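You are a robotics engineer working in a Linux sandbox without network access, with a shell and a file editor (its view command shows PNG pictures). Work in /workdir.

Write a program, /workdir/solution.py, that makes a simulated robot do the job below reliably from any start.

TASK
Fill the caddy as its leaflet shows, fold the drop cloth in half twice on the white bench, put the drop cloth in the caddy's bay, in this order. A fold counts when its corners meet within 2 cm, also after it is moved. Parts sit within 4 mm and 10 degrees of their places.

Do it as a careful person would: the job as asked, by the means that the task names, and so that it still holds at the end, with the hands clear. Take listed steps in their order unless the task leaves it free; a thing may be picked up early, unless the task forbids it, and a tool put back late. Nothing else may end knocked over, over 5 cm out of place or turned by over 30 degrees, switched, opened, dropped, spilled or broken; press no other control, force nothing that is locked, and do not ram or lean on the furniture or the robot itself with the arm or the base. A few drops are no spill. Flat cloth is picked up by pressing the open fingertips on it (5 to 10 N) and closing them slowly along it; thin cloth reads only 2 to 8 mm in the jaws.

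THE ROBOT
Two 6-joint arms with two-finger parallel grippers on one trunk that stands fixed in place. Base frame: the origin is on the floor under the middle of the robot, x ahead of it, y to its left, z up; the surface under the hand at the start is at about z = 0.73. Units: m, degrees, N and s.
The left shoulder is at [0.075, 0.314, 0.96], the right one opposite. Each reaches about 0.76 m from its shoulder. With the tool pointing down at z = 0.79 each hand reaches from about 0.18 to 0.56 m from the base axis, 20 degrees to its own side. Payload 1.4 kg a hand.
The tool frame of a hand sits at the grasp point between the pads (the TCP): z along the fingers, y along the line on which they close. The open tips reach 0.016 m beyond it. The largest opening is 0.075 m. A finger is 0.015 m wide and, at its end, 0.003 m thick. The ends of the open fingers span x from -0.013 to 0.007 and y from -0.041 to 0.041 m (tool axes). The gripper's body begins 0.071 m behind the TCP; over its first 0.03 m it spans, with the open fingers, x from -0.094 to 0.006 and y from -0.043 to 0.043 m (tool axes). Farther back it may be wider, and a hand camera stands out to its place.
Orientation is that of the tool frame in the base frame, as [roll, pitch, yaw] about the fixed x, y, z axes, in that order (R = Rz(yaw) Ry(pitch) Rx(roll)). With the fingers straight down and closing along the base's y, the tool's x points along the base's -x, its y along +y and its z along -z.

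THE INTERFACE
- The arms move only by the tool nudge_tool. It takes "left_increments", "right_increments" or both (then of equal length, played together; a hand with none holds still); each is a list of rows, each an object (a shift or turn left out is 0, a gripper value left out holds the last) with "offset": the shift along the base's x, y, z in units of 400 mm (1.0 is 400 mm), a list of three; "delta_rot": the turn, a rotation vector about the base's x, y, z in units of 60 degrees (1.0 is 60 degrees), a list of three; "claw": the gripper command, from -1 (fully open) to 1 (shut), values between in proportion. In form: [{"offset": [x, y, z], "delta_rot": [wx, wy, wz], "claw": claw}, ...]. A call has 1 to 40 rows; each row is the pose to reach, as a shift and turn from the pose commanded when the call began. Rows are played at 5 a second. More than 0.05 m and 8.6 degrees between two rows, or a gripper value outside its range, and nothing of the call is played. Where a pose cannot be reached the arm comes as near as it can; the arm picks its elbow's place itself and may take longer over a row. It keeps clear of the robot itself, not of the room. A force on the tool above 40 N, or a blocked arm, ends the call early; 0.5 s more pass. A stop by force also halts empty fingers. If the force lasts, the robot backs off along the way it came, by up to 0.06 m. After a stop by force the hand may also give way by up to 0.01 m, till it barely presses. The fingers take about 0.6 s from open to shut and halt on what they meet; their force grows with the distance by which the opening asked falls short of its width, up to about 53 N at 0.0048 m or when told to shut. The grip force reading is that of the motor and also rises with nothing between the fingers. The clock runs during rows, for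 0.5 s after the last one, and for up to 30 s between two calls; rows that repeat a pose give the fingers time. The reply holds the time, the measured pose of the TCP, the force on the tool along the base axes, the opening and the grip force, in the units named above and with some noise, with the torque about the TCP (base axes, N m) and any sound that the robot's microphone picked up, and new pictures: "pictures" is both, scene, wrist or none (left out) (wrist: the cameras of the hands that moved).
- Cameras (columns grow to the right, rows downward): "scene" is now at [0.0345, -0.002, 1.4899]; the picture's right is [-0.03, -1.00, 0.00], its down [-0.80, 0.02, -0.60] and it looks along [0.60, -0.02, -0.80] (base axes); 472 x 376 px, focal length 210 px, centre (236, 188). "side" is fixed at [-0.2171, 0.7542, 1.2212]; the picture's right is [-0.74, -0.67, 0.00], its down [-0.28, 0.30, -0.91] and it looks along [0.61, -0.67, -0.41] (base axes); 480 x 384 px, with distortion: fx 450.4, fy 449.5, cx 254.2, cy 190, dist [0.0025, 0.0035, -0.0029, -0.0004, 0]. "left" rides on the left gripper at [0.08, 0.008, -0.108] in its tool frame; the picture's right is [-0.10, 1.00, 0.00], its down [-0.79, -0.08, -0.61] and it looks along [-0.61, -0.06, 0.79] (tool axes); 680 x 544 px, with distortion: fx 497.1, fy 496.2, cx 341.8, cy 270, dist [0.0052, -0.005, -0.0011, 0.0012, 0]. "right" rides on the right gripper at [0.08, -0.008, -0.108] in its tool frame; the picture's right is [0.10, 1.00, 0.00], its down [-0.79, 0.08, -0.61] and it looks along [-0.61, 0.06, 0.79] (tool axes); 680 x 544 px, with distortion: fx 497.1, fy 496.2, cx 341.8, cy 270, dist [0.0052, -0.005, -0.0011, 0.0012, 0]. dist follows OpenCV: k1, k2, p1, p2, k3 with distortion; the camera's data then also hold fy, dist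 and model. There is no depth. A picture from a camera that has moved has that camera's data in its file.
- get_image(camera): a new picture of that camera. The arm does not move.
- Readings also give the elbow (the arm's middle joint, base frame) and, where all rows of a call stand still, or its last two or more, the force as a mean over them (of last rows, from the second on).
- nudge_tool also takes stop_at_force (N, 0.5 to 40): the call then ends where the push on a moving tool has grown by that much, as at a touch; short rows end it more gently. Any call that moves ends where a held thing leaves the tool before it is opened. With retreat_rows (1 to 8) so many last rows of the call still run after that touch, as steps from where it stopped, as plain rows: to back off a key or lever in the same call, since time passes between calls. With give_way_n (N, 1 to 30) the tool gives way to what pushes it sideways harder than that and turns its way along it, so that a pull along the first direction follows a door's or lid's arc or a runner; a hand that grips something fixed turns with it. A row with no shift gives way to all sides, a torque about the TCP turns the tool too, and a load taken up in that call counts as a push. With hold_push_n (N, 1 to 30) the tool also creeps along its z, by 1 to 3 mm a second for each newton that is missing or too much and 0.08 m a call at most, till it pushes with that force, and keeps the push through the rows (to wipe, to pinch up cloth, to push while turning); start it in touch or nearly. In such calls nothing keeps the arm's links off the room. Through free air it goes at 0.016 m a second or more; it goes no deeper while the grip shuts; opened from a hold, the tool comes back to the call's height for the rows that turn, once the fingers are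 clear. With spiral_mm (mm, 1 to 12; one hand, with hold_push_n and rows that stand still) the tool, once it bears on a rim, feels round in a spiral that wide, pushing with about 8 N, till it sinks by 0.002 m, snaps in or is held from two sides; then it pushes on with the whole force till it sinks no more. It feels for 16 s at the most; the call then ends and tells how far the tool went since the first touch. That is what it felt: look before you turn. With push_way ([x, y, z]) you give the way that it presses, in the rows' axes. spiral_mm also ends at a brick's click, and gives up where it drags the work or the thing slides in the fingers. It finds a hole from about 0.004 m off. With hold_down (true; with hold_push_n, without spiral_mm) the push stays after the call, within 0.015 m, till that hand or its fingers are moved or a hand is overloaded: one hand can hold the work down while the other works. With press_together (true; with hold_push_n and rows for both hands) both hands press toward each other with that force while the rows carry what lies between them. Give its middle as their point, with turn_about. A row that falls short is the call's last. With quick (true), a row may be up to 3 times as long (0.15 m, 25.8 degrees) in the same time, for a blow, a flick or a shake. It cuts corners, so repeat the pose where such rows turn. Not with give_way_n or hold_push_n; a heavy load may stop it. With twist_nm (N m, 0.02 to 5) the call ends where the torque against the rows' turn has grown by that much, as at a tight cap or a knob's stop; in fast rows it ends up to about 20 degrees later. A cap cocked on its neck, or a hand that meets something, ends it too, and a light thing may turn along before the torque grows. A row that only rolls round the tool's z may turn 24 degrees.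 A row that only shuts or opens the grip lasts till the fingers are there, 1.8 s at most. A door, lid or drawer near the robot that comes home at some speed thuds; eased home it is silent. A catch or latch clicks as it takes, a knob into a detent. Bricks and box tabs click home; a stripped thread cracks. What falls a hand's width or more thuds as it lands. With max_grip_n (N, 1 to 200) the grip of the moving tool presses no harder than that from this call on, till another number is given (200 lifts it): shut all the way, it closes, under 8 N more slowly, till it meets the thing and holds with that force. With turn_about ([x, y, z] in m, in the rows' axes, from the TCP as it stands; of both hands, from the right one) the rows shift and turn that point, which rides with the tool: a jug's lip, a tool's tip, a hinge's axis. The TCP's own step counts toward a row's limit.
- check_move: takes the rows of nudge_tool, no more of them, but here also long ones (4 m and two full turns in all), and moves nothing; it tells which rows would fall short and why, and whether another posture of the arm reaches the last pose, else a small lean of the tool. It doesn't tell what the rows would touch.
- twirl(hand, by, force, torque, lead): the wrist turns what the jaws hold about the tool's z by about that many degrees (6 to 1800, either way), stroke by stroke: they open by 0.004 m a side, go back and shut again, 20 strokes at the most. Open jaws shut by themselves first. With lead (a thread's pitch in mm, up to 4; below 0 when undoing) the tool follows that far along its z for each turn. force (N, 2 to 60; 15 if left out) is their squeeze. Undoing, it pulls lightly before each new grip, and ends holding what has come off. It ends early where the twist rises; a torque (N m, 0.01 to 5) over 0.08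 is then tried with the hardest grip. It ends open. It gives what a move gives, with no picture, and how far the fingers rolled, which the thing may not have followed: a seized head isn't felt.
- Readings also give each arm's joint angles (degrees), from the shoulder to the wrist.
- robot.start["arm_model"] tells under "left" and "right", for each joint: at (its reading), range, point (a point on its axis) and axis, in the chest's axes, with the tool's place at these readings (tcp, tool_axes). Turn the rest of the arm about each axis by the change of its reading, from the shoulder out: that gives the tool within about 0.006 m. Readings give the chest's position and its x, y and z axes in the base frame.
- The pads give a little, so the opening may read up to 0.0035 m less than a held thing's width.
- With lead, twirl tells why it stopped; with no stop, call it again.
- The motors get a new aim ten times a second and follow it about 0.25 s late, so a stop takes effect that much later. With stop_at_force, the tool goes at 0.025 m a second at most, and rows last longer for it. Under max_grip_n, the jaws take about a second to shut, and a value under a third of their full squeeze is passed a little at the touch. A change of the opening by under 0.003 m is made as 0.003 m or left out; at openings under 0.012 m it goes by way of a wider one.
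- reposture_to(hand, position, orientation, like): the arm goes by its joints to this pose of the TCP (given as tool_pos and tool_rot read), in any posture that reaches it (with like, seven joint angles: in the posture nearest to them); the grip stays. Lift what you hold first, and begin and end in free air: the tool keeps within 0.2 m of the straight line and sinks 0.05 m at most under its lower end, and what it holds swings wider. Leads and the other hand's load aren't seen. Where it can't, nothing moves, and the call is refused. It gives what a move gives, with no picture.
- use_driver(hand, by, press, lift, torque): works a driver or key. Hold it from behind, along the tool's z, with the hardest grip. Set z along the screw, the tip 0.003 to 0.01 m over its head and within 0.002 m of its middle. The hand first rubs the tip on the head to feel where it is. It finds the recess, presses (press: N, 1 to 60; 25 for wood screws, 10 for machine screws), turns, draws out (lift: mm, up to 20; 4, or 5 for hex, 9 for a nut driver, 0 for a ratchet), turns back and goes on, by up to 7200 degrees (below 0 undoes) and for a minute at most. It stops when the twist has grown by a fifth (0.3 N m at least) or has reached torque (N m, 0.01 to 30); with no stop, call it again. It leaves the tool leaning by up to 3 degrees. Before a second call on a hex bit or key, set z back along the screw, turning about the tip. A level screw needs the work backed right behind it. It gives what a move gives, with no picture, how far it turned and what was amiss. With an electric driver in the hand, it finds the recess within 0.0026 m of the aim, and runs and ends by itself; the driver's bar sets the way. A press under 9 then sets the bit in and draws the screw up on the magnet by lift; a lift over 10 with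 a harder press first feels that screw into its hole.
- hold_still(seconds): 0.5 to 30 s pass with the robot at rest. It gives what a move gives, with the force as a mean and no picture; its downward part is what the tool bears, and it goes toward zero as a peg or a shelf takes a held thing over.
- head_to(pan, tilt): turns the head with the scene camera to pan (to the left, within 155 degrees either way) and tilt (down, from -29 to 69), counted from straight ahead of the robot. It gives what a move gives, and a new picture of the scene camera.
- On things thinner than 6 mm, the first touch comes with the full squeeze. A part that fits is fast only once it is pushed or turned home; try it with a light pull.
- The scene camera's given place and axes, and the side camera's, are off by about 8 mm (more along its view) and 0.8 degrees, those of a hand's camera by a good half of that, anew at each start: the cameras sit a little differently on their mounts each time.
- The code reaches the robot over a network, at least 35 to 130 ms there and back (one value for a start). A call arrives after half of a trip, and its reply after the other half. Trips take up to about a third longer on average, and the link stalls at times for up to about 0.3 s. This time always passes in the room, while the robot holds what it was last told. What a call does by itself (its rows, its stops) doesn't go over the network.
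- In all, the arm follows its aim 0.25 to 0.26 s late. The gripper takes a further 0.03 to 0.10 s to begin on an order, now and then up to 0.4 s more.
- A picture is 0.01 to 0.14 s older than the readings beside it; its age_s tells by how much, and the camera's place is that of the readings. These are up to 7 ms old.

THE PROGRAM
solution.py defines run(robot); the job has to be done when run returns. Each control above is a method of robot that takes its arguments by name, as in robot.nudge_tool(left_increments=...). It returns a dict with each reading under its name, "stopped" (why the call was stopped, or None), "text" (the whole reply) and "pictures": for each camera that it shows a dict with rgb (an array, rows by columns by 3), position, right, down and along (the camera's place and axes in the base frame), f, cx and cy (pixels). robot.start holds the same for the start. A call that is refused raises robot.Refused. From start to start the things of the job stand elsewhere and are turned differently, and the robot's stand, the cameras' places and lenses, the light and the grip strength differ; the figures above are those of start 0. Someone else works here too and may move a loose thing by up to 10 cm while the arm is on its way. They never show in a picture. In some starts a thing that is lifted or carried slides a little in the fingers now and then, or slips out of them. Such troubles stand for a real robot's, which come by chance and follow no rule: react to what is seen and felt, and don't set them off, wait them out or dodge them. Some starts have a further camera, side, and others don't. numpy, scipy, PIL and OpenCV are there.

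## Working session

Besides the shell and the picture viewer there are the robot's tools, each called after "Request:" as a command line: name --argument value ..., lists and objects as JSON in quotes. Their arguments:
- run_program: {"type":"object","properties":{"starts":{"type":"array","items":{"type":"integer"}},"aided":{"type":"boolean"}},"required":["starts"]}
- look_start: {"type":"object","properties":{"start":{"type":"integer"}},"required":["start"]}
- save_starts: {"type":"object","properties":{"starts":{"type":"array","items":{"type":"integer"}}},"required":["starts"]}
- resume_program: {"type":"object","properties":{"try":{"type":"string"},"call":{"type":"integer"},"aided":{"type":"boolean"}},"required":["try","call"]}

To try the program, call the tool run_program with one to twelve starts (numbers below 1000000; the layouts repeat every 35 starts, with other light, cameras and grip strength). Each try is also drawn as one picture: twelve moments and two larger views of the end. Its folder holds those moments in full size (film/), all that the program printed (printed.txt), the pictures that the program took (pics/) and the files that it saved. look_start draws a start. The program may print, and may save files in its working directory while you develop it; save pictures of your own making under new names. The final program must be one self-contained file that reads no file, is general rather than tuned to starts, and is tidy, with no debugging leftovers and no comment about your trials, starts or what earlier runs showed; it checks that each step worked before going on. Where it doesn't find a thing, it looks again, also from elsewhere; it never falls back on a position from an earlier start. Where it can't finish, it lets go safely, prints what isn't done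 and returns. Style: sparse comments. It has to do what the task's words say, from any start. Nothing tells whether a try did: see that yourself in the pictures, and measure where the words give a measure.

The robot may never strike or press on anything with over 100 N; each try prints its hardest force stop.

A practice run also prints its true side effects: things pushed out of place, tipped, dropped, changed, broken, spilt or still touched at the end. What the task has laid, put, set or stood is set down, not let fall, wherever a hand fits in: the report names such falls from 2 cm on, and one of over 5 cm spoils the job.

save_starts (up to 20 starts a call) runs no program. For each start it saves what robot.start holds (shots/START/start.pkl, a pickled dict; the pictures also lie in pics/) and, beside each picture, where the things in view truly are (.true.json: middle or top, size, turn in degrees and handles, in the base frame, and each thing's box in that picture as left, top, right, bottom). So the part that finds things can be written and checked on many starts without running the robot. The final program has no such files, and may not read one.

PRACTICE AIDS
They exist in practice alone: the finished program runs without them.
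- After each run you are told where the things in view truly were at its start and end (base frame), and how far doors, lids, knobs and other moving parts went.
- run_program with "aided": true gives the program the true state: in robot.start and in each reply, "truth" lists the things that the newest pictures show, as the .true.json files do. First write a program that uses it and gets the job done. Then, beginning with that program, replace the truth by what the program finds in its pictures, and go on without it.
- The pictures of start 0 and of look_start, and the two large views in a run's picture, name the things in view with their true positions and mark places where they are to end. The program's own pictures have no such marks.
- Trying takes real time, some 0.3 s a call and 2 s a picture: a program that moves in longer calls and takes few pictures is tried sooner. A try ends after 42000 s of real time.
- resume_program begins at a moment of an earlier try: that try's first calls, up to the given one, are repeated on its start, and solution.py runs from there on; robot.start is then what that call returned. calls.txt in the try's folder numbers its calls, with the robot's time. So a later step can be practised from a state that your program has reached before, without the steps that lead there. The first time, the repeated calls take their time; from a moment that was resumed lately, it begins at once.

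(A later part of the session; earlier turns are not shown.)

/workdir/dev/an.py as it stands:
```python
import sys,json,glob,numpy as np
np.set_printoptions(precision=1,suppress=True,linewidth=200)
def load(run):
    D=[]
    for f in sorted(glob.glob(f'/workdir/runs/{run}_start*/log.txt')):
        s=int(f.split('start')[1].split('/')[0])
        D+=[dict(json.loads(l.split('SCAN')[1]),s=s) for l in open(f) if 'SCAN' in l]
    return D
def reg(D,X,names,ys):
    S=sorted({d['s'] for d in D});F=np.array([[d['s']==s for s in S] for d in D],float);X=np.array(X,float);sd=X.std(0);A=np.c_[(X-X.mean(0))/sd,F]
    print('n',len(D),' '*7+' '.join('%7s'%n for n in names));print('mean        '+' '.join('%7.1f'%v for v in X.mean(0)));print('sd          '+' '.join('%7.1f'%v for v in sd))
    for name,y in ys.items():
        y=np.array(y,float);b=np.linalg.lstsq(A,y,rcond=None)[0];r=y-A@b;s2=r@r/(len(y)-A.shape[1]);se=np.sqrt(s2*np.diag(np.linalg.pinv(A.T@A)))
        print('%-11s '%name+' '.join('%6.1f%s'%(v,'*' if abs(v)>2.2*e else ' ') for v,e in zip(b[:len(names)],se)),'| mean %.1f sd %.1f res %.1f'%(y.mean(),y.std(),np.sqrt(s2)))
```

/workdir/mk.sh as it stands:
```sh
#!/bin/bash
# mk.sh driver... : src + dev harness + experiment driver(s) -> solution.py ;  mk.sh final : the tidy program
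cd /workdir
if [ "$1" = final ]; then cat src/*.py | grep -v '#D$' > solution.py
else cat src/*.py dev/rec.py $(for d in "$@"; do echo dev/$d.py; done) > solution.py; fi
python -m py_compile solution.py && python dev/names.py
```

Request:
run_program --starts '[20,21,22,23,24,25,26,27,28,29,30]' --aided true

```text
start 20: the program ran to its end; ended at 909 s after 408 calls; force stops 0; side effects: none; picture: runs/043_start20/film.png
truly, at the start (base frame, m): paint caddy middle [0.449, -0.339, 0.748], turned 150.0 degrees; red paint pot middle [0.435, 0.165, 0.746], turned 178.0 degrees; yellow paint pot middle [0.376, 0.223, 0.764], turned 106.0 degrees; green paint pot middle [0.355, 0.403, 0.745], turned -175.0 degrees; blue paint pot middle [0.247, 0.381, 0.745], turned 6.0 degrees; white paint pot middle [0.554, 0.328, 0.752], turned -17.0 degrees; black paint pot middle [0.528, 0.425, 0.752], turned 20.0 degrees; stencil brush middle [0.493, 0.35, 0.791], turned -85.0 degrees; stencil brush middle [0.498, 0.299, 0.791], turned -85.0 degrees; stencil brush middle [0.503, 0.247, 0.791], turned -85.0 degrees; drop cloth middle [0.445, 0.03, 0.731], its own corners [[0.246, 0.178, 0.731], [0.247, -0.118, 0.731], [0.643, -0.116, 0.731], [0.642, 0.175, 0.731]], 99% lying open; white bench top [0.545, -0.22, 0.73], turned -90.0 degrees; caddy's bay top [0.421, -0.386, 0.736], turned 150.0 degrees; brown project board middle [0.393, 0.289, 0.745], turned -85.0 degrees
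truly, at the end (base frame, m): paint caddy middle [0.449, -0.339, 0.748], turned 150.0 degrees; red paint pot middle [0.568, -0.283, 0.758], turned -106.0 degrees; yellow paint pot middle [0.523, -0.257, 0.758], turned 76.0 degrees; green paint pot middle [0.477, -0.231, 0.758], turned 35.0 degrees; blue paint pot middle [0.594, -0.238, 0.758], turned -165.0 degrees; white paint pot middle [0.549, -0.213, 0.758], turned -137.0 degrees; black paint pot middle [0.503, -0.186, 0.758], turned -64.0 degrees; stencil brush middle [0.424, -0.215, 0.785], turned -145.0 degrees; stencil brush middle [0.444, -0.181, 0.785], turned -153.0 degrees; stencil brush middle [0.462, -0.149, 0.785], turned -144.0 degrees; drop cloth middle [0.443, -0.391, 0.751], its own corners [[0.423, -0.285, 0.737], [0.429, -0.285, 0.743], [0.421, -0.285, 0.741], [0.423, -0.29, 0.739]], 20% lying open; white bench top [0.545, -0.22, 0.73], turned -90.0 degrees; caddy's bay top [0.421, -0.386, 0.736], turned 150.0 degrees

start 21: the program ran to its end; ended at 682 s after 305 calls; force stops 0; side effects: none; picture: runs/043_start21/film.png
truly, at the start (base frame, m): paint caddy middle [0.48, -0.306, 0.748], turned 166.0 degrees; red paint pot middle [0.692, 0.347, 0.745], turned 90.0 degrees; yellow paint pot middle [0.267, 0.424, 0.752], turned 39.0 degrees; green paint pot middle [0.697, 0.314, 0.745], turned 93.0 degrees; blue paint pot middle [0.457, 0.489, 0.752], turned 121.0 degrees; white paint pot middle [0.459, 0.226, 0.745], turned 3.0 degrees; black paint pot middle [0.269, 0.283, 0.752], turned 50.0 degrees; stencil brush middle [0.614, 0.392, 0.791], turned -88.0 degrees; stencil brush middle [0.615, 0.34, 0.791], turned -88.0 degrees; stencil brush middle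 [0.617, 0.288, 0.791], turned -88.0 degrees; drop cloth middle [0.467, 0.066, 0.731], its own corners [[0.25, 0.186, 0.731], [0.289, -0.106, 0.731], [0.682, -0.055, 0.731], [0.645, 0.234, 0.731]], 100% lying open; white bench top [0.595, -0.17, 0.73], turned -90.0 degrees; caddy's bay top [0.466, -0.359, 0.736], turned 166.0 degrees; brown project board middle [0.51, 0.337, 0.745], turned -88.0 degrees
truly, at the end (base frame, m): paint caddy middle [0.479, -0.306, 0.748], turned 166.0 degrees; red paint pot middle [0.692, 0.347, 0.745], turned 90.0 degrees; yellow paint pot middle [0.528, -0.208, 0.758], turned -103.0 degrees; green paint pot middle [0.697, 0.314, 0.745], turned 93.0 degrees; blue paint pot middle [0.593, -0.171, 0.758], turned -29.0 degrees; white paint pot middle [0.541, -0.157, 0.758], turned 57.0 degrees; black paint pot middle [0.49, -0.145, 0.758], turned 54.0 degrees; stencil brush middle [0.614, 0.392, 0.791], turned -88.0 degrees; stencil brush middle [0.615, 0.34, 0.791], turned -88.0 degrees; stencil brush middle [0.617, 0.288, 0.791], turned -88.0 degrees; drop cloth middle [0.476, -0.371, 0.748], its own corners [[0.425, -0.285, 0.737], [0.427, -0.27, 0.744], [0.42, -0.274, 0.74], [0.421, -0.287, 0.737]], 19% lying open; white bench top [0.595, -0.17, 0.73], turned -90.0 degrees; caddy's bay top [0.466, -0.359, 0.736], turned 166.0 degrees
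FILL Trouble('not in the caddy: the red pot, the green pot')

start 22: the program ran to its end; ended at 934 s after 401 calls; force stops 0; side effects: none; picture: runs/043_start22/film.png
truly, at the start (base frame, m): paint caddy middle [0.505, -0.507, 0.748], turned -102.0 degrees; red paint pot middle [0.481, 0.182, 0.764], turned 123.0 degrees; yellow paint pot middle [0.469, 0.3, 0.752], turned -127.0 degrees; green paint pot middle [0.633, 0.238, 0.745], turned -88.0 degrees; blue paint pot middle [0.642, 0.15, 0.752], turned 161.0 degrees; white paint pot middle [0.276, 0.261, 0.752], turned -101.0 degrees; black paint pot middle [0.312, 0.33, 0.752], turned 168.0 degrees; stencil brush middle [0.559, 0.259, 0.791], turned -88.0 degrees; stencil brush middle [0.561, 0.208, 0.791], turned -88.0 degrees; stencil brush middle [0.564, 0.156, 0.791], turned -88.0 degrees; drop cloth middle [0.482, -0.062, 0.731], its own corners [[0.282, 0.084, 0.731], [0.284, -0.211, 0.731], [0.681, -0.207, 0.731], [0.679, 0.083, 0.731]], 100% lying open; caddy's bay top [0.559, -0.519, 0.736], turned -102.0 degrees; brown project board middle [0.456, 0.203, 0.745], turned -88.0 degrees
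truly, at the end (base frame, m): paint caddy middle [0.505, -0.507, 0.748], turned -102.0 degrees; red paint pot middle [0.416, -0.412, 0.758], turned 3.0 degrees; yellow paint pot middle [0.406, -0.463, 0.758], turned 117.0 degrees; green paint pot middle [0.394, -0.514, 0.758], turned 82.0 degrees; blue paint pot middle [0.365, -0.401, 0.758], turned 40.0 degrees; white paint pot middle [0.354, -0.452, 0.758], turned -161.0 degrees; black paint pot middle [0.344, -0.504, 0.758], turned -5.0 degrees; stencil brush middle [0.395, -0.57, 0.785], turned -150.0 degrees; stencil brush middle [0.358, -0.562, 0.785], turned 178.0 degrees; stencil brush middle [0.321, -0.554, 0.785], turned -179.0 degrees; drop cloth middle [0.56, -0.504, 0.748], its own corners [[0.473, -0.565, 0.744], [0.463, -0.56, 0.747], [0.464, -0.564, 0.747], [0.483, -0.57, 0.745]], 22% lying open; white bench top [0.595, -0.32, 0.73], turned -90.0 degrees; caddy's bay top [0.559, -0.519, 0.736], turned -102.0 degrees

start 23: the program ran to its end; ended at 900 s after 411 calls; force stops 0; side effects: none; picture: runs/043_start23/film.png
truly, at the start (base frame, m): paint caddy middle [0.451, -0.273, 0.748], turned -175.0 degrees; red paint pot middle [0.44, 0.208, 0.746], turned 178.0 degrees; yellow paint pot middle [0.366, 0.46, 0.752], turned -95.0 degrees; green paint pot middle [0.215, 0.337, 0.752], turned 11.0 degrees; blue paint pot middle [0.358, 0.238, 0.753], turned -112.0 degrees; white paint pot middle [0.336, 0.442, 0.745], turned 179.0 degrees; black paint pot middle [0.376, 0.359, 0.764], turned 19.0 degrees; stencil brush middle [0.518, 0.383, 0.791], turned -89.0 degrees; stencil brush middle [0.519, 0.331, 0.791], turned -89.0 degrees; stencil brush middle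 [0.519, 0.279, 0.791], turned -89.0 degrees; drop cloth middle [0.445, 0.08, 0.731], its own corners [[0.245, 0.227, 0.731], [0.247, -0.068, 0.731], [0.643, -0.066, 0.731], [0.643, 0.225, 0.731]], 99% lying open; white bench top [0.545, -0.17, 0.73], turned -90.0 degrees; caddy's bay top [0.456, -0.328, 0.736], turned -175.0 degrees; brown project board middle [0.414, 0.33, 0.745], turned -89.0 degrees
truly, at the end (base frame, m): paint caddy middle [0.451, -0.273, 0.748], turned -175.0 degrees; red paint pot middle [0.517, -0.161, 0.758], turned -175.0 degrees; yellow paint pot middle [0.464, -0.165, 0.758], turned 155.0 degrees; green paint pot middle [0.413, -0.169, 0.758], turned 61.0 degrees; blue paint pot middle [0.514, -0.109, 0.758], turned 137.0 degrees; white paint pot middle [0.461, -0.112, 0.758], turned -49.0 degrees; black paint pot middle [0.408, -0.117, 0.758], turned -82.0 degrees; stencil brush middle [0.359, -0.186, 0.785], turned -139.0 degrees; stencil brush middle [0.356, -0.148, 0.785], turned -137.0 degrees; stencil brush middle [0.352, -0.111, 0.785], turned -179.0 degrees; drop cloth middle [0.458, -0.333, 0.746], its own corners [[0.387, -0.253, 0.737], [0.387, -0.249, 0.742], [0.382, -0.249, 0.741], [0.382, -0.259, 0.738]], 22% lying open; caddy's bay top [0.456, -0.328, 0.736], turned -175.0 degrees

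start 24: the program ran to its end; ended at 1003 s after 503 calls; force stops 0; side effects: none; picture: runs/043_start24/film.png
truly, at the start (base frame, m): paint caddy middle [0.499, -0.419, 0.748], turned 123.0 degrees; red paint pot middle [0.573, 0.295, 0.752], turned 172.0 degrees; yellow paint pot middle [0.44, 0.328, 0.752], turned -67.0 degrees; green paint pot middle [0.318, 0.273, 0.764], turned 160.0 degrees; blue paint pot middle [0.446, 0.233, 0.764], turned 22.0 degrees; white paint pot middle [0.638, 0.258, 0.752], turned -14.0 degrees; black paint pot middle [0.264, 0.284, 0.752], turned 41.0 degrees; stencil brush middle [0.55, 0.252, 0.791], turned -90.0 degrees; stencil brush middle [0.55, 0.2, 0.791], turned -90.0 degrees; stencil brush middle [0.55, 0.148, 0.791], turned -90.0 degrees; drop cloth middle [0.486, -0.047, 0.731], its own corners [[0.291, 0.106, 0.731], [0.283, -0.189, 0.731], [0.68, -0.199, 0.731], [0.688, 0.091, 0.731]], 100% lying open; caddy's bay top [0.453, -0.449, 0.736], turned 123.0 degrees; brown project board middle [0.445, 0.2, 0.745], turned -90.0 degrees
truly, at the end (base frame, m): paint caddy middle [0.499, -0.419, 0.748], turned 123.0 degrees; red paint pot middle [0.631, -0.425, 0.758], turned 131.0 degrees; yellow paint pot middle [0.601, -0.38, 0.758], turned -176.0 degrees; green paint pot middle [0.573, -0.335, 0.758], turned 91.0 degrees; blue paint pot middle [0.674, -0.396, 0.758], turned -20.0 degrees; white paint pot middle [0.645, -0.352, 0.758], turned -104.0 degrees; black paint pot middle [0.616, -0.307, 0.758], turned 10.0 degrees; stencil brush middle [0.533, -0.298, 0.785], turned -140.0 degrees; stencil brush middle [0.566, -0.276, 0.785], turned -160.0 degrees; stencil brush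 middle [0.598, -0.256, 0.785], turned -178.0 degrees; drop cloth middle [0.462, -0.459, 0.745], its own corners [[0.494, -0.354, 0.737], [0.501, -0.349, 0.741], [0.49, -0.345, 0.742], [0.484, -0.355, 0.738]], 23% lying open; white bench top [0.595, -0.32, 0.73], turned -90.0 degrees; caddy's bay top [0.452, -0.449, 0.736], turned 123.0 degrees

start 25: the program ran to its end; ended at 872 s after 392 calls; force stops 0; side effects: none; picture: runs/043_start25/film.png
truly, at the start (base frame, m): paint caddy middle [0.548, -0.394, 0.748], turned 165.0 degrees; red paint pot middle [0.403, 0.305, 0.764], turned -120.0 degrees; yellow paint pot middle [0.266, 0.22, 0.752], turned -45.0 degrees; green paint pot middle [0.41, 0.251, 0.752], turned -165.0 degrees; blue paint pot middle [0.523, 0.456, 0.752], turned -60.0 degrees; white paint pot middle [0.643, 0.258, 0.752], turned 161.0 degrees; black paint pot middle [0.419, 0.487, 0.752], turned 175.0 degrees; stencil brush middle [0.543, 0.393, 0.791], turned -91.0 degrees; stencil brush middle [0.543, 0.341, 0.791], turned -91.0 degrees; stencil brush middle [0.542, 0.289, 0.791], turned -91.0 degrees; drop cloth middle [0.515, 0.07, 0.731], its own corners [[0.32, 0.224, 0.731], [0.312, -0.071, 0.731], [0.708, -0.082, 0.731], [0.718, 0.208, 0.731]], 100% lying open; white bench top [0.595, -0.17, 0.73], turned -90.0 degrees; caddy's bay top [0.534, -0.447, 0.736], turned 165.0 degrees; brown project board middle [0.438, 0.343, 0.745], turned -91.0 degrees
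truly, at the end (base frame, m): paint caddy middle [0.548, -0.394, 0.748], turned 165.0 degrees; red paint pot middle [0.649, -0.309, 0.758], turned 167.0 degrees; yellow paint pot middle [0.597, -0.297, 0.758], turned -85.0 degrees; green paint pot middle [0.547, -0.284, 0.758], turned 145.0 degrees; blue paint pot middle [0.663, -0.259, 0.758], turned 171.0 degrees; white paint pot middle [0.611, -0.246, 0.758], turned 58.0 degrees; black paint pot middle [0.56, -0.232, 0.758], turned 65.0 degrees; stencil brush middle [0.49, -0.28, 0.785], turned -121.0 degrees; stencil brush middle [0.501, -0.244, 0.785], turned 178.0 degrees; stencil brush middle [0.514, -0.205, 0.785], turned -161.0 degrees; drop cloth middle [0.555, -0.45, 0.749], its own corners [[0.517, -0.351, 0.737], [0.516, -0.351, 0.745], [0.511, -0.353, 0.741], [0.512, -0.35, 0.738]], 19% lying open; white bench top [0.595, -0.17, 0.73], turned -90.0 degrees; caddy's bay top [0.534, -0.447, 0.736], turned 165.0 degrees

start 26: the program ran to its end; ended at 930 s after 412 calls; force stops 0; side effects: none; picture: runs/043_start26/film.png
truly, at the start (base frame, m): paint caddy middle [0.451, -0.436, 0.748], turned -160.0 degrees; red paint pot middle [0.4, 0.251, 0.764], turned -58.0 degrees; yellow paint pot middle [0.297, 0.414, 0.745], turned -180.0 degrees; green paint pot middle [0.228, 0.314, 0.752], turned 100.0 degrees; blue paint pot middle [0.413, 0.335, 0.764], turned 170.0 degrees; white paint pot middle [0.381, 0.421, 0.752], turned -139.0 degrees; black paint pot middle [0.587, 0.373, 0.752], turned 23.0 degrees; stencil brush middle [0.5, 0.352, 0.791], turned -90.0 degrees; stencil brush middle [0.5, 0.3, 0.791], turned -90.0 degrees; stencil brush middle [0.5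, 0.248, 0.791], turned -90.0 degrees; drop cloth middle [0.409, 0.039, 0.731], its own corners [[0.197, 0.168, 0.731], [0.225, -0.126, 0.731], [0.619, -0.089, 0.731], [0.593, 0.2, 0.731]], 100% lying open; white bench top [0.545, -0.22, 0.73], turned -90.0 degrees; caddy's bay top [0.469, -0.488, 0.736], turned -160.0 degrees; brown project board middle [0.395, 0.3, 0.745], turned -90.0 degrees
truly, at the end (base frame, m): paint caddy middle [0.451, -0.436, 0.748], turned -160.0 degrees; red paint pot middle [0.486, -0.311, 0.758], turned -80.0 degrees; yellow paint pot middle [0.436, -0.327, 0.758], turned -81.0 degrees; green paint pot middle [0.386, -0.346, 0.758], turned -100.0 degrees; blue paint pot middle [0.468, -0.26, 0.758], turned -1.0 degrees; white paint pot middle [0.42, -0.279, 0.758], turned 100.0 degrees; black paint pot middle [0.369, -0.296, 0.758], turned -69.0 degrees; stencil brush middle [0.339, -0.375, 0.785], turned 130.0 degrees; stencil brush middle [0.326, -0.339, 0.785], turned 92.0 degrees; stencil brush middle [0.313, -0.303, 0.785], turned 99.0 degrees; drop cloth middle [0.474, -0.479, 0.745], its own corners [[0.385, -0.417, 0.737], [0.381, -0.424, 0.744], [0.379, -0.425, 0.742], [0.386, -0.42, 0.739]], 22% lying open; white bench top [0.545, -0.22, 0.73], turned -90.0 degrees; caddy's bay top [0.469, -0.488, 0.736], turned -160.0 degrees

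start 27: the program ran to its end; ended at 972 s after 433 calls; force stops 0; side effects: none; picture: runs/043_start27/film.png
truly, at the start (base frame, m): paint caddy middle [0.425, -0.395, 0.748], turned -161.0 degrees; red paint pot middle [0.612, 0.197, 0.745], turned -82.0 degrees; yellow paint pot middle [0.258, 0.18, 0.745], turned 95.0 degrees; green paint pot middle [0.435, 0.204, 0.764], turned -85.0 degrees; blue paint pot middle [0.425, 0.338, 0.752], turned 132.0 degrees; white paint pot middle [0.502, 0.373, 0.752], turned -45.0 degrees; black paint pot middle [0.31, 0.38, 0.752], turned -56.0 degrees; stencil brush middle [0.534, 0.304, 0.791], turned -85.0 degrees; stencil brush middle [0.539, 0.252, 0.791], turned -85.0 degrees; stencil brush middle [0.544, 0.2, 0.791], turned -85.0 degrees; drop cloth middle [0.458, -0.005, 0.731], its own corners [[0.257, 0.14, 0.731], [0.262, -0.155, 0.731], [0.658, -0.148, 0.731], [0.654, 0.142, 0.731]], 100% lying open; white bench top [0.545, -0.27, 0.73], turned -90.0 degrees; caddy's bay top [0.443, -0.447, 0.736], turned -161.0 degrees; brown project board middle [0.435, 0.242, 0.745], turned -85.0 degrees
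truly, at the end (base frame, m): paint caddy middle [0.425, -0.395, 0.748], turned -161.0 degrees; red paint pot middle [0.461, -0.27, 0.758], turned -130.0 degrees; yellow paint pot middle [0.412, -0.287, 0.758], turned 113.0 degrees; green paint pot middle [0.362, -0.304, 0.758], turned -175.0 degrees; blue paint pot middle [0.444, -0.22, 0.758], turned -17.0 degrees; white paint pot middle [0.395, -0.237, 0.758], turned -154.0 degrees; black paint pot middle [0.345, -0.255, 0.758], turned 179.0 degrees; stencil brush middle [0.314, -0.333, 0.785], turned -115.0 degrees; stencil brush middle [0.302, -0.297, 0.785], turned 106.0 degrees; stencil brush middle [0.289, -0.261, 0.785], turned 105.0 degrees; drop cloth middle [0.458, -0.446, 0.747], its own corners [[0.369, -0.385, 0.737], [0.371, -0.38, 0.744], [0.366, -0.383, 0.741], [0.369, -0.388, 0.738]], 20% lying open; white bench top [0.545, -0.27, 0.73], turned -90.0 degrees; caddy's bay top [0.443, -0.447, 0.736], turned -161.0 degrees

start 28: the program ran to its end; ended at 939 s after 430 calls; force stops 0; side effects: none; picture: runs/043_start28/film.png
truly, at the start (base frame, m): paint caddy middle [0.481, -0.256, 0.748], turned -91.0 degrees; red paint pot middle [0.628, 0.347, 0.752], turned -33.0 degrees; yellow paint pot middle [0.404, 0.278, 0.764], turned -165.0 degrees; green paint pot middle [0.28, 0.316, 0.752], turned -68.0 degrees; blue paint pot middle [0.271, 0.263, 0.752], turned 79.0 degrees; white paint pot middle [0.509, 0.419, 0.752], turned -60.0 degrees; black paint pot middle [0.399, 0.191, 0.745], turned 1.0 degrees; stencil brush middle [0.55, 0.352, 0.791], turned -90.0 degrees; stencil brush middle [0.55, 0.3, 0.791], turned -90.0 degrees; stencil brush middle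 [0.55, 0.248, 0.791], turned -90.0 degrees; drop cloth middle [0.5, 0.009, 0.731], its own corners [[0.296, 0.15, 0.731], [0.307, -0.145, 0.731], [0.703, -0.131, 0.731], [0.693, 0.159, 0.731]], 100% lying open; white bench top [0.595, -0.22, 0.73], turned -90.0 degrees; caddy's bay top [0.536, -0.257, 0.736], turned -91.0 degrees; brown project board middle [0.445, 0.3, 0.745], turned -90.0 degrees
truly, at the end (base frame, m): paint caddy middle [0.481, -0.256, 0.748], turned -91.0 degrees; red paint pot middle [0.375, -0.178, 0.758], turned -164.0 degrees; yellow paint pot middle [0.374, -0.231, 0.758], turned 85.0 degrees; green paint pot middle [0.374, -0.283, 0.758], turned 134.0 degrees; blue paint pot middle [0.323, -0.177, 0.758], turned 27.0 degrees; white paint pot middle [0.322, -0.229, 0.758], turned -134.0 degrees; black paint pot middle [0.321, -0.282, 0.758], turned -5.0 degrees; stencil brush middle [0.384, -0.337, 0.785], turned -159.0 degrees; stencil brush middle [0.349, -0.34, 0.785], turned -121.0 degrees; stencil brush middle [0.308, -0.336, 0.785], turned -110.0 degrees; drop cloth middle [0.546, -0.25, 0.748], its own corners [[0.458, -0.314, 0.737], [0.46, -0.313, 0.744], [0.461, -0.32, 0.743], [0.465, -0.318, 0.738]], 20% lying open; white bench top [0.595, -0.22, 0.73], turned -90.0 degrees; caddy's bay top [0.536, -0.257, 0.736], turned -91.0 degrees

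start 29: the program ran to its end; ended at 968 s after 453 calls; force stops 0; side effects: none; picture: runs/043_start29/film.png
truly, at the start (base frame, m): paint caddy middle [0.452, -0.326, 0.748], turned 73.0 degrees; red paint pot middle [0.594, 0.185, 0.753], turned 142.0 degrees; yellow paint pot middle [0.474, 0.199, 0.764], turned 166.0 degrees; green paint pot middle [0.329, 0.261, 0.764], turned -13.0 degrees; blue paint pot middle [0.277, 0.262, 0.752], turned -37.0 degrees; white paint pot middle [0.278, 0.349, 0.752], turned -161.0 degrees; black paint pot middle [0.389, 0.37, 0.752], turned -83.0 degrees; stencil brush middle [0.548, 0.314, 0.791], turned -95.0 degrees; stencil brush middle [0.543, 0.262, 0.791], turned -95.0 degrees; stencil brush middle [0.538, 0.211, 0.791], turned -95.0 degrees; drop cloth middle [0.445, 0.03, 0.731], its own corners [[0.245, 0.177, 0.731], [0.247, -0.118, 0.731], [0.643, -0.116, 0.731], [0.643, 0.175, 0.731]], 99% lying open; white bench top [0.545, -0.22, 0.73], turned -90.0 degrees; caddy's bay top [0.399, -0.31, 0.736], turned 73.0 degrees; brown project board middle [0.439, 0.272, 0.745], turned -95.0 degrees
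truly, at the end (base frame, m): paint caddy middle [0.452, -0.326, 0.748], turned 73.0 degrees; red paint pot middle [0.532, -0.428, 0.758], turned 44.0 degrees; yellow paint pot middle [0.548, -0.378, 0.758], turned 65.0 degrees; green paint pot middle [0.562, -0.327, 0.758], turned -84.0 degrees; blue paint pot middle [0.582, -0.444, 0.758], turned -85.0 degrees; white paint pot middle [0.598, -0.393, 0.758], turned 16.0 degrees; black paint pot middle [0.613, -0.343, 0.758], turned 161.0 degrees; stencil brush middle [0.567, -0.273, 0.785], turned 174.0 degrees; stencil brush middle [0.604, -0.283, 0.785], turned 171.0 degrees; stencil brush middle [0.64, -0.294, 0.785], turned 175.0 degrees; drop cloth middle [0.405, -0.3, 0.744], its own corners [[0.318, -0.351, 0.75], [0.306, -0.346, 0.759], [0.307, -0.353, 0.761], [0.311, -0.355, 0.757]], 24% lying open; white bench top [0.545, -0.22, 0.73], turned -90.0 degrees; caddy's bay top [0.399, -0.31, 0.736], turned 73.0 degrees

start 30: the program ran to its end; ended at 1098 s after 533 calls; force stops 0; side effects: none; picture: runs/043_start30/film.png
truly, at the start (base frame, m): paint caddy middle [0.502, -0.225, 0.748], turned 86.0 degrees; red paint pot middle [0.399, 0.535, 0.752], turned -46.0 degrees; yellow paint pot middle [0.351, 0.43, 0.764], turned 89.0 degrees; green paint pot middle [0.483, 0.518, 0.752], turned -45.0 degrees; blue paint pot middle [0.322, 0.241, 0.746], turned 179.0 degrees; white paint pot middle [0.211, 0.418, 0.752], turned 128.0 degrees; black paint pot middle [0.449, 0.397, 0.764], turned -67.0 degrees; stencil brush middle [0.528, 0.417, 0.791], turned -88.0 degrees; stencil brush middle [0.53, 0.365, 0.791], turned -88.0 degrees; stencil brush middle [0.531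, 0.313, 0.791], turned -88.0 degrees; drop cloth middle [0.445, 0.13, 0.731], its own corners [[0.246, 0.277, 0.731], [0.247, -0.018, 0.731], [0.643, -0.016, 0.731], [0.643, 0.275, 0.731]], 99% lying open; white bench top [0.545, -0.12, 0.73], turned -90.0 degrees; caddy's bay top [0.447, -0.22, 0.736], turned 86.0 degrees; brown project board middle [0.425, 0.362, 0.745], turned -88.0 degrees
truly, at the end (base frame, m): paint caddy middle [0.502, -0.225, 0.748], turned 86.0 degrees; red paint pot middle [0.603, -0.308, 0.758], turned -167.0 degrees; yellow paint pot middle [0.607, -0.256, 0.758], turned -52.0 degrees; green paint pot middle [0.611, -0.202, 0.758], turned 154.0 degrees; blue paint pot middle [0.654, -0.312, 0.758], turned -131.0 degrees; white paint pot middle [0.659, -0.259, 0.758], turned 58.0 degrees; black paint pot middle [0.664, -0.207, 0.758], turned -168.0 degrees; stencil brush middle [0.603, -0.149, 0.785], turned 160.0 degrees; stencil brush middle [0.641, -0.151, 0.785], turned 152.0 degrees; stencil brush middle [0.679, -0.153, 0.785], turned 170.0 degrees; drop cloth middle [0.438, -0.212, 0.748], its own corners [[0.364, -0.26, 0.737], [0.355, -0.285, 0.741], [0.354, -0.285, 0.739], [0.378, -0.303, 0.74]], 22% lying open; white bench top [0.545, -0.12, 0.73], turned -90.0 degrees; caddy's bay top [0.447, -0.22, 0.736], turned 86.0 degrees
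```

```bash
cd /workdir; for s in 20 21 22 23 24 25 26 27 28 29 30; do echo "=== $s $(grep -E '^FILLED' runs/043_start$s/log.txt) | $(tail -1 runs/043_start$s/log.txt)"; sed -n '/^FILLED/,$p' runs/043_start$s/log.txt | grep -E "located Sheet|located Half| led | bench |located Quarter|corners|carried 11|BAY|Trouble" | sed -E 's/ moved .*//; s/located Half \[[^]]*\] share (\S+) \S+/Half \1/; s/located Quarter \[[^]]*\] share (\S+) .*/Q \1/; s/located Sheet \[[^]]*\] share (\S+).*/Sheet \1/; s/^ +>> [0-9]+ t[0-9]+ //; s/carried 11 w \S+ ([0-9]+).*/c11 \1/; s/bench  w \S+/bench/' | cut -c1-130 | awk '{printf "%s | ", $0} /bench|BAY/ {print ""}' | grep -v '^Q [0-9.]* | $'; done
```

```text
=== 20 FILLED real 866 sim 625 9 | real 1745 sim 909
Sheet 0.95 | led w [2.2,2.2] | Half 0.89 xo,e [7.8,0.5] | led w [4.2,43.1] | led w [4.2,3.4] | bench 13 [[0,8,-3],[-5,-2,3],[1,-4,1],[5,-1,-2]] z 1 | 
Q 0.90 | corners 0 w [2.5,3.9] 18 [[29,9,-1],[21,-3,-11],[27,-6,-6],[25,1,-1]] | c11 17 | BAY 9 [[50,-89,7],[45,-92,13],[52,-88,11],[47,-85,9]] | 
=== 21 FILLED real 525 sim 392 4 | real 1592 sim 682
Sheet 0.93 | led w [2.4,2.5] | Half 0.61 xo,e [3.2,-0.3] | led w [3.4,43.3] | led w [3.4,4.3] | bench 16 [[4,7,-3],[-6,3,2],[-4,-6,1],[6,-5,-2]] z 1 | 
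Q 0.77 | corners 0 w [2.3,4.8] 15 [[20,-3,3],[19,-4,-11],[28,-7,-5],[21,-12,2]] | c11 25 | BAY 19 [[55,-65,7],[57,-80,14],[63,-74,10],[59,-62,7]] | 
=== 22 FILLED real 932 sim 692 9 | real 1716 sim 934
Sheet 0.95 | led w [2.5,2.5] | Half 0.87 xo,e [5.7,1.9] | led w [4.0,42.5] | led w [4.0,2.7] | bench 17 [[0,11,-3],[-5,0,2],[-1,-6,1],[6,-4,-2]] z 1 | 
Q 0.90 | corners 0 w [2.5,4.5] 20 [[34,9,-6],[28,-6,-17],[37,0,-11],[34,-6,-5]] | c11 27 | BAY 22 [[65,-71,14],[62,-82,17],[66,-80,17],[68,-60,15]] | 
=== 23 FILLED real 816 sim 637 9 | real 1698 sim 900
Sheet 0.93 | led w [2.5,2.5] | Half 0.92 xo,e [5.7,1.2] | led w [3.4,43.4] | led w [3.4,3.1] | bench 22 [[-4,13,-2],[-3,-4,3],[2,-7,1],[6,-2,-2]] z 1 | 
Q 0.94 | corners 0 w [2.2,3.7] 18 [[26,10,-6],[26,-6,-16],[32,-5,-10],[30,-6,0]] | corners 0.007 w [2.2,4.7] 26 [[22,12,-10],[27,-11,-21],[31,-10,-19],[31,-8,-6]] | c11 23 | BAY 12 [[62,-82,7],[62,-86,12],[67,-87,11],[68,-77,8]] | 
=== 24 FILLED real 775 sim 595 9 | real 2015 sim 1004
Sheet 0.96 | led w [2.2,2.2] | Half 0.90 xo,e [4.3,2.5] | led w [2.9,43.2] | Half 0.97 xo,e [3.9,1.6] | led w [2.9,43.2] | Half 0.89 xo,e [4.0,0.5] | led w [3.1,43.0] | led w [3.1,3.4] | bench 29 [[4,1,-2],[-10,11,1],[-6,-5,0],[12,-6,0]] z 1 | 
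Q 0.80 | corners 0 w [2.2,4.3] 21 [[31,0,-1],[24,-3,-17],[36,-6,-7],[26,-9,2]] | c11 25 | BAY 18 [[57,-89,7],[57,-97,11],[67,-90,12],[61,-80,8]] | 
=== 25 FILLED real 807 sim 617 9 | real 1642 sim 872
Sheet 0.94 | led w [2.5,2.2] | Half 0.89 xo,e [4.7,0.1] | led w [3.7,43.4] | led w [3.7,2.2] | bench 12 [[-1,6,-3],[0,-1,3],[2,-4,2],[-2,-1,-2]] z 1 | 
Q 0.85 | corners 0 w [4.7,5.0] 19 [[18,17,-12],[17,0,-17],[27,0,-11],[27,4,-11]] | c11 13 | BAY 8 [[42,-91,7],[43,-90,15],[47,-87,11],[47,-90,8]] | 
=== 26 FILLED real 855 sim 660 9 | real 1674 sim 930
Sheet 0.94 | led w [2.5,2.2] | Half 0.89 xo,e [3.9,0.3] | led w [3.2,43.2] | led w [3.2,4.6] | bench 23 [[0,13,-2],[-3,-8,2],[0,-10,0],[2,6,0]] z 1 | 
Q 0.96 | corners 0 w [3.7,4.6] 10 [[21,3,-18],[25,-3,-21],[29,-3,-17],[21,1,-15]] | c11 11 | BAY 11 [[53,-92,7],[59,-86,14],[61,-86,12],[53,-89,9]] | 
=== 27 FILLED real 912 sim 688 9 | real 1828 sim 972
Sheet 0.96 | led w [2.2,2.3] | Half 0.93 xo,e [2.9,0.4] | led w [3.2,43.2] | led w [3.2,2.7] | bench 14 [[-1,7,-3],[-3,-2,2],[0,-6,2],[5,0,-2]] z 1 | 
Q 0.81 | corners 0 w [2.2,4.5] 23 [[8,16,-5],[19,-3,-13],[25,3,-10],[21,4,-3]] | c11 20 | BAY 10 [[49,-81,7],[46,-85,14],[51,-84,11],[50,-78,8]] | 
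=== 28 FILLED real 893 sim 669 9 | real 1789 sim 939
Sheet 0.76 | led w [2.0,2.3] | Half 0.88 xo,e [2.7,-0.1] | led w [3.1,43.3] | led w [3.1,3.1] | bench 15 [[0,9,-3],[-3,-3,3],[-1,-5,2],[4,0,-3]] z 1 | 
Q 0.94 | corners 0 w [2.3,4.7] 24 [[24,17,-8],[27,-4,-15],[31,-6,-14],[33,0,-5]] | c11 23 | BAY 9 [[61,-74,7],[60,-72,14],[67,-71,13],[64,-67,8]] | 
=== 29 FILLED real 898 sim 675 9 | real 1924 sim 968
Sheet 0.95 | led w [2.6,2.6] | Half 0.89 xo,e [2.9,-0.5] | led w [4.0,43.6] | led w [4.0,3.3] | bench 14 [[-1,7,-3],[-6,2,3],[3,-6,1],[4,-3,-2]] z 1 | 
Q 0.85 | corners 0 w [3.6,4.6] 21 [[31,10,-7],[26,-8,-16],[32,-8,-13],[34,-5,-5]] | c11 22 | BAY 16 [[-62,66,20],[-60,78,29],[-67,76,31],[-67,71,27]] | 
=== 30 FILLED real 1066 sim 787 9 | real 2129 sim 1098
Sheet 0.94 | led w [2.2,2.2] | Half 0.95 xo,e [2.1,0.8] | led w [2.2,42.9] | Half 0.78 xo,e [3.2,1.2] | led w [4.1,42.9] | led w [4.1,3.3] | bench 36 [[7,23,-1],[-7,-11,0],[-7,-3,-1],[7,-8,3]] z 1 | 
Q 0.61 | corners 0 w [2.6,3.3] 46 [[11,24,15],[26,-7,-15],[27,-5,-15],[27,-4,1]] | corners 0.007 w [2.6,3.7] 44 [[17,22,3],[35,-8,-24],[35,-2,-25],[33,-3,-6]] | c11 44 | BAY 45 [[-44,82,7],[-69,89,11],[-69,90,9],[-86,65,10]] | 
```

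```bash
cd /workdir; for s in 20 21 22 23 24 25 26 27 28 29 30; do echo "== $s moves $(grep -c ^MOVE runs/043_start$s/log.txt) tries $(grep -c ^TRY runs/043_start$s/log.txt): $(sed '/^FILLED/,$d' runs/043_start$s/log.txt | grep -E "NOPLAN|TROUBLE|DROPPED|CLOTH|Trouble:" | cut -c1-90 | uniq -c | tr -s ' ' | tr '\n' ';')"; done
```

```text
== 20 moves 17 tries 10: 
== 21 moves 8 tries 4:  1 NOPLAN red; 1 NOPLAN green; 1 NOPLAN red; 1 NOPLAN green; 1 NOPLAN red; 1 NOPLAN green; 1 NOPLAN red; 1 NOPLAN green; 1 <run_path>.Trouble: not in the caddy: the red pot, the green pot;
== 22 moves 20 tries 12: 
== 23 moves 17 tries 11:  1 TROUBLE the white pot does not go into its hole;
== 24 moves 17 tries 10: 
== 25 moves 17 tries 10: 
== 26 moves 18 tries 9: 
== 27 moves 19 tries 10: 
== 28 moves 18 tries 12: 
== 29 moves 18 tries 10: 
== 30 moves 20 tries 13:  4 TROUBLE the hole for brush 3 cannot be seen; 1 TROUBLE brush 3 does not go into its hole;
```

```bash
cd /workdir; ./mk.sh final; cat dev/x22.py | cut -c1-220; ls runs | grep -c 034; cat /tmp/an.py 2>/dev/null | head -30; ls /tmp/*.py | tr '\n' ' '
```

```text
names ok
exec(open('/workdir/dev/report.py').read())
import json
STARTS = [1, 2, 3, 5, 7, 8, 10, 12, 13, 15, 16, 19]
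VARY = {}
_src = open('/workdir/src/p_cloth.py').read(); exec(_src[_src.index('def fit_attitudes'):_src.index('def first_site')].replace('lacks.max() < 0.004', 'lacks.max() < 0.012').replace('max_nfev=40', 'max_nfev=25'))
ZERO = dict(pull=0, tilt=0, leanL=0, leanR=0, rollL=0, rollR=0, yawL=0, skew=0, depth=30, speed=.25)
def draw(rng):
    u = rng.uniform
    return dict(pull=u(-8, 9), tilt=u(-20, 20), leanL=u(-18, 8), leanR=u(-12, 8), rollL=u(-20, 35), rollR=u(-20, 35), yawL=u(-20, 20), skew=u(-35, 35), depth=u(10, 48), speed=np.exp(u(np.log(.1), np.log(.7))))
class Scan(Folder):
    def state(s):
        (pl, al), (pr, ar) = present(s.left), present(s.right); u = unit(at_height(pr - pl, 0)); v = s.way
        return np.r_[1000 * (norm(pl - pr) - s.span), 1000 * (pl - pr)[2], np.degrees([wrap(al[0] - bearing(u)), al[1:] @ u[:2], -al[1:] @ v[:2], wrap(ar[0] - bearing(-u)), -ar[1:] @ u[:2], -ar[1:] @ v[:2]])]
    def grab_base(s):
        (pl, al), (pr, ar) = present(s.left), present(s.right); u = unit(at_height(pr - pl, 0)); s.span = norm(at_height(pr - pl, 0))
        s.base = {s.left: (wrap(al[0] - bearing(u)), al[1:] @ u[:2]), s.right: (wrap(ar[0] - bearing(-u)), -ar[1:] @ u[:2])}
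    def corners(s):
        c = true_corners(s)
        return np.zeros((4, 3)) if c is None else 1000 * (c - c.mean(0)) @ np.c_[s.u, s.way, UP]
    def result(s, tag, V, st, hang):
        c = s.corners(); sp = max(norm(p - q) for p in c for q in c)
        e, xo = (c[3] - c[0] + c[2] - c[1])[:2] / 2
        log('   SCAN', json.dumps(dict(tag=tag, n=s.robot.n, V=V, state=np.round(st, 1).tolist(), hang=hang.round(1).tolist(), laid=c.round(1).tolist(), e=-e, xo=xo, spread=sp, w=[a.width for a in s.arms])))
        return -e, xo, sp
    def redrape(s, tag, hang, goal, drag, V):
        way, u = s.way, s.u
        begin, top = goal - (hang + drag + 0.02) * way, BENCH + hang + 0.024
        low = top + abs(V['tilt']) / 2000
        bent = at_height(begin + 0.04 * way + 0.04 * np.tan(radians(V['skew'])) * u, top - 0.012 - V['depth'] / 1000); end = at_height(goal, BENCH + 0.009)
        cs = np.array([end, at_height(goal - .4 * hang * way, BENCH + .5 * hang), at_height(goal - .8 * hang * way, BENCH + .9 * hang), at_height(begin, low + .008), at_height(begin, low - .012), *np.linspace(bent, end, 
        odd = np.array([0, .4, .8, 1, 1, 1, .7, .4, .2, 0]); tips, wishes = {}, {}
        for arm, k in ((s.left, 'L'), (s.right, 'R')):
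            inward = u * arm.side; yaw0, lean0 = s.base[arm]
            t = cs - np.outer(s.span / 2 + odd * V['pull'] / 2000, inward) + np.outer(odd * V['tilt'] / 2000 * arm.side, UP)
            roll = radians(odd * V['roll' + k] + 35 * np.array([1, .6, .2, 0, 0, 0, .25, .5, .75, 1]))
            lean = np.outer(lean0 + radians(odd * V['lean' + k]), inward) - np.outer(roll, way)
            w = np.c_[unwound(arm, t[4], bearing(inward) + yaw0) + radians(odd * V['yawL']) * (k == 'L'), lean[:, :2]]
            t[0], w[0] = present(arm); w[:, 0] = w[0, 0] + wrap(w[:, 0] - w[0, 0]); tips[arm], wishes[arm] = t, w
        poses = s.plan(tips, wishes, np.array([(10, 10, 10)] + [(.8, .4, .4)] * 2 + [(1.6, 1.2, 1.2)] * 3 + [(.8, .4, .4)] * 4), 0)
        s.move({a: a.line(list(zip(p, R))[1:4]) for a, (p, R) in poses.items()}, .6, rest=2)
        s.move({a: a.line([(p[4], R[4])]) for a, (p, R) in poses.items()}, .25, rest=2)
        st, hung = s.state(), s.corners()
        s.move({a: a.line([(p[5], R[5])]) for a, (p, R) in poses.items()}, V['speed'])
        s.move({a: a.line(list(zip(p, R))[6:]) for a, (p, R) in poses.items()}, .45, rest=1)
        if min(a.width for a in s.arms) < EMPTY: raise Trouble('slipped')
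        return s.result(tag, V, st, hung)
    def drape(s, hang, goal, way, spin, drag):
        first = hang > .15; s.grab_base(); s.way = way
        super().drape(hang, goal, way, spin, drag)
        s.u = unit(at_height(present(s.right)[0] - present(s.left)[0], 0)); s.u = unit(s.u - (s.u @ way) * way)
        tag = 'one' if first else 'two'; e, xo, sp = s.result(tag + '0', ZERO, np.zeros(8), np.zeros((4, 3)))
        if not first and sp > 70: raise Trouble('no catch')
        tried = []
        for i in range(7 if first else 12):
            V = draw(s.rng) if first or i not in (0, 11) else ZERO
            try: e, xo, sp = s.redrape(tag, hang, goal, drag, V)
            except Trouble as t:
                log('   >> skip', t)
                if 'room' not in str(t) and 'reach' not in str(t): raise
                continue
            tried.append((abs(e) + .25 * abs(xo), i, V))
        if first:
            for _, _, V in (sorted(tried)[:2] * 2)[:3]:
                if abs(e) < 1 and -2 < xo < 6: break
                e, xo, sp = s.redrape('one', hang, goal, drag, V)
            s.e = e / 1000
    def fold_again(s, half):
        site = second_site(s.world, s.right); yaw, way = site.place[2], level(site.place[2] + pi / 2)
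        poses = s.set_fingers(half, {s.right: ((0.178, -0.0005, 0.003), pi, 26, 0.043), s.left: ((VARY['x'], s.e / 2 - .0003, 0.002), 0, 27, 0.0405)}, 9)
        s.pinch(poses, 9)
        s.drape(0.128, site.world([0.0915, 0.135, 0]), way, yaw - half.place[2], 0.025)
def run(robot):
    k = STARTS.index(START); VARY['x'] = (.016, .019)[k % 2]; log('   >>', VARY)
    w = fresh_state(Scan, Recorder(robot)); w.first_truth = dict(w.robot.truth); gauge_on(w); t0 = time.time(); w.rng = np.random.default_rng(START)
    w.world.parts = {('seat', name): w.world.seat(name) for name in Caddy.HOLES} | {i: w.world.brush_at_home(i) for i in range(3)}
    for c in PAINTS:
        t = w.robot.truth.get(c + ' paint pot')
        if t and not isinstance(robot, Fake): w.world.parts[c] = Part(c, w.mine(t['centre']) - [0, 0, .022])
    if isinstance(robot, Fake): w.world.parts = {name: w.world.seat(name) for name in Caddy.HOLES}
    try: w.fold_again(w.fold_once(w.find_sheet()))
    except Exception: log(traceback.format_exc()); print('ERR')
    finally: log('real %.0f sim %.0f' % (time.time() - t0, w.reply['time']))
12
exec(open('/workdir/dev/an.py').read())
D=load('034')
for s in sorted({d['s'] for d in D}):
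    print(s,'e',np.array([d['e'] for d in D if d['s']==s and 'one' in d['tag']]),'xo',np.array([d['xo'] for d in D if d['s']==s and 'one' in d['tag']]).round())
    print('   spread',np.array([d['spread'] for d in D if d['s']==s and 'two' in d['tag']]).round())
names=['pull','tilt','yawL','leanL','rollL','yawR','leanR','rollR','skew','depth','speed']
X=lambda D:[d['state']+[d['V']['skew'],d['V']['depth'],np.log(d['V']['speed'])] for d in D]
O=[d for d in D if d['tag']=='one' and d['s']!=10 and abs(d['e'])<10 and abs(d['xo'])<25]
reg(O,X(O),names,dict(e=[d['e'] for d in O],xo=[d['xo'] for d in O],splay=[np.mean(np.array(d['hang'])[[2,3],1]-np.array(d['hang'])[[1,0],1]) for d in O]))
T=[d for d in D if d['tag']=='two' and d['spread']<60];L=np.array([d['laid'] for d in T]);H=np.array([d['hang'] for d in T])
reg(T,X(T),names,dict(spread=[d['spread'] for d in T],y03=L[:,0,1]-L[:,3,1],y32=L[:,3,1]-L[:,2,1],y12=L[:,1,1]-L[:,2,1],y02=L[:,0,1]-L[:,2,1],x03=L[:,0,0]-L[:,3,0],x12=L[:,1,0]-L[:,2,0],x32=L[:,3,0]-L[:,2,0],h03=H[:,0,1]-H[:,3,1],h32=H[:,3,1]-H[:,2,1],h21=H[:,2,1]-H[:,1,1],z03=H[:,0,2]-H[:,3,2],z12=H[:,1,2]-H[:,2,2]))
/tmp/a.py /tmp/am.py /tmp/an.py /tmp/b.py /tmp/b1.py /tmp/b2.py /tmp/b3.py /tmp/band.py /tmp/bb.py /tmp/c.py /tmp/c1.py /tmp/d1.py /tmp/d2.py /tmp/d4.py /tmp/dry.py /tmp/e.py /tmp/f.py /tmp/findA.py /tmp/fs.py /tmp/g.py /tmp/h.py /tmp/h1.py /tmp/h2.py /tmp/h3.py /tmp/h4.py /tmp/h5.py /tmp/h6.py /tmp/h7.py /tmp/head.py /tmp/hem.py /tmp/k1.py /tmp/k2.py /tmp/k3.py /tmp/k4.py /tmp/l.py /tmp/l1.py /tmp/l2.py /tmp/m.py /tmp/mkviews.py /tmp/np.py /tmp/np2.py /tmp/p.py /tmp/p1.py /tmp/p2.py /tmp/p3.py /tmp/pp.py /tmp/pr.py /tmp/pr2.py /tmp/pu.py /tmp/rp.py /tmp/sag.py /tmp/sub.py /tmp/t.py /tmp/t1.py /tmp/t2.py /tmp/t3.py /tmp/t4.py /tmp/tA.py /tmp/tB.py /tmp/tB2.py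 /tmp/th.py /tmp/tr.py /tmp/tx.py /tmp/v.py 
```

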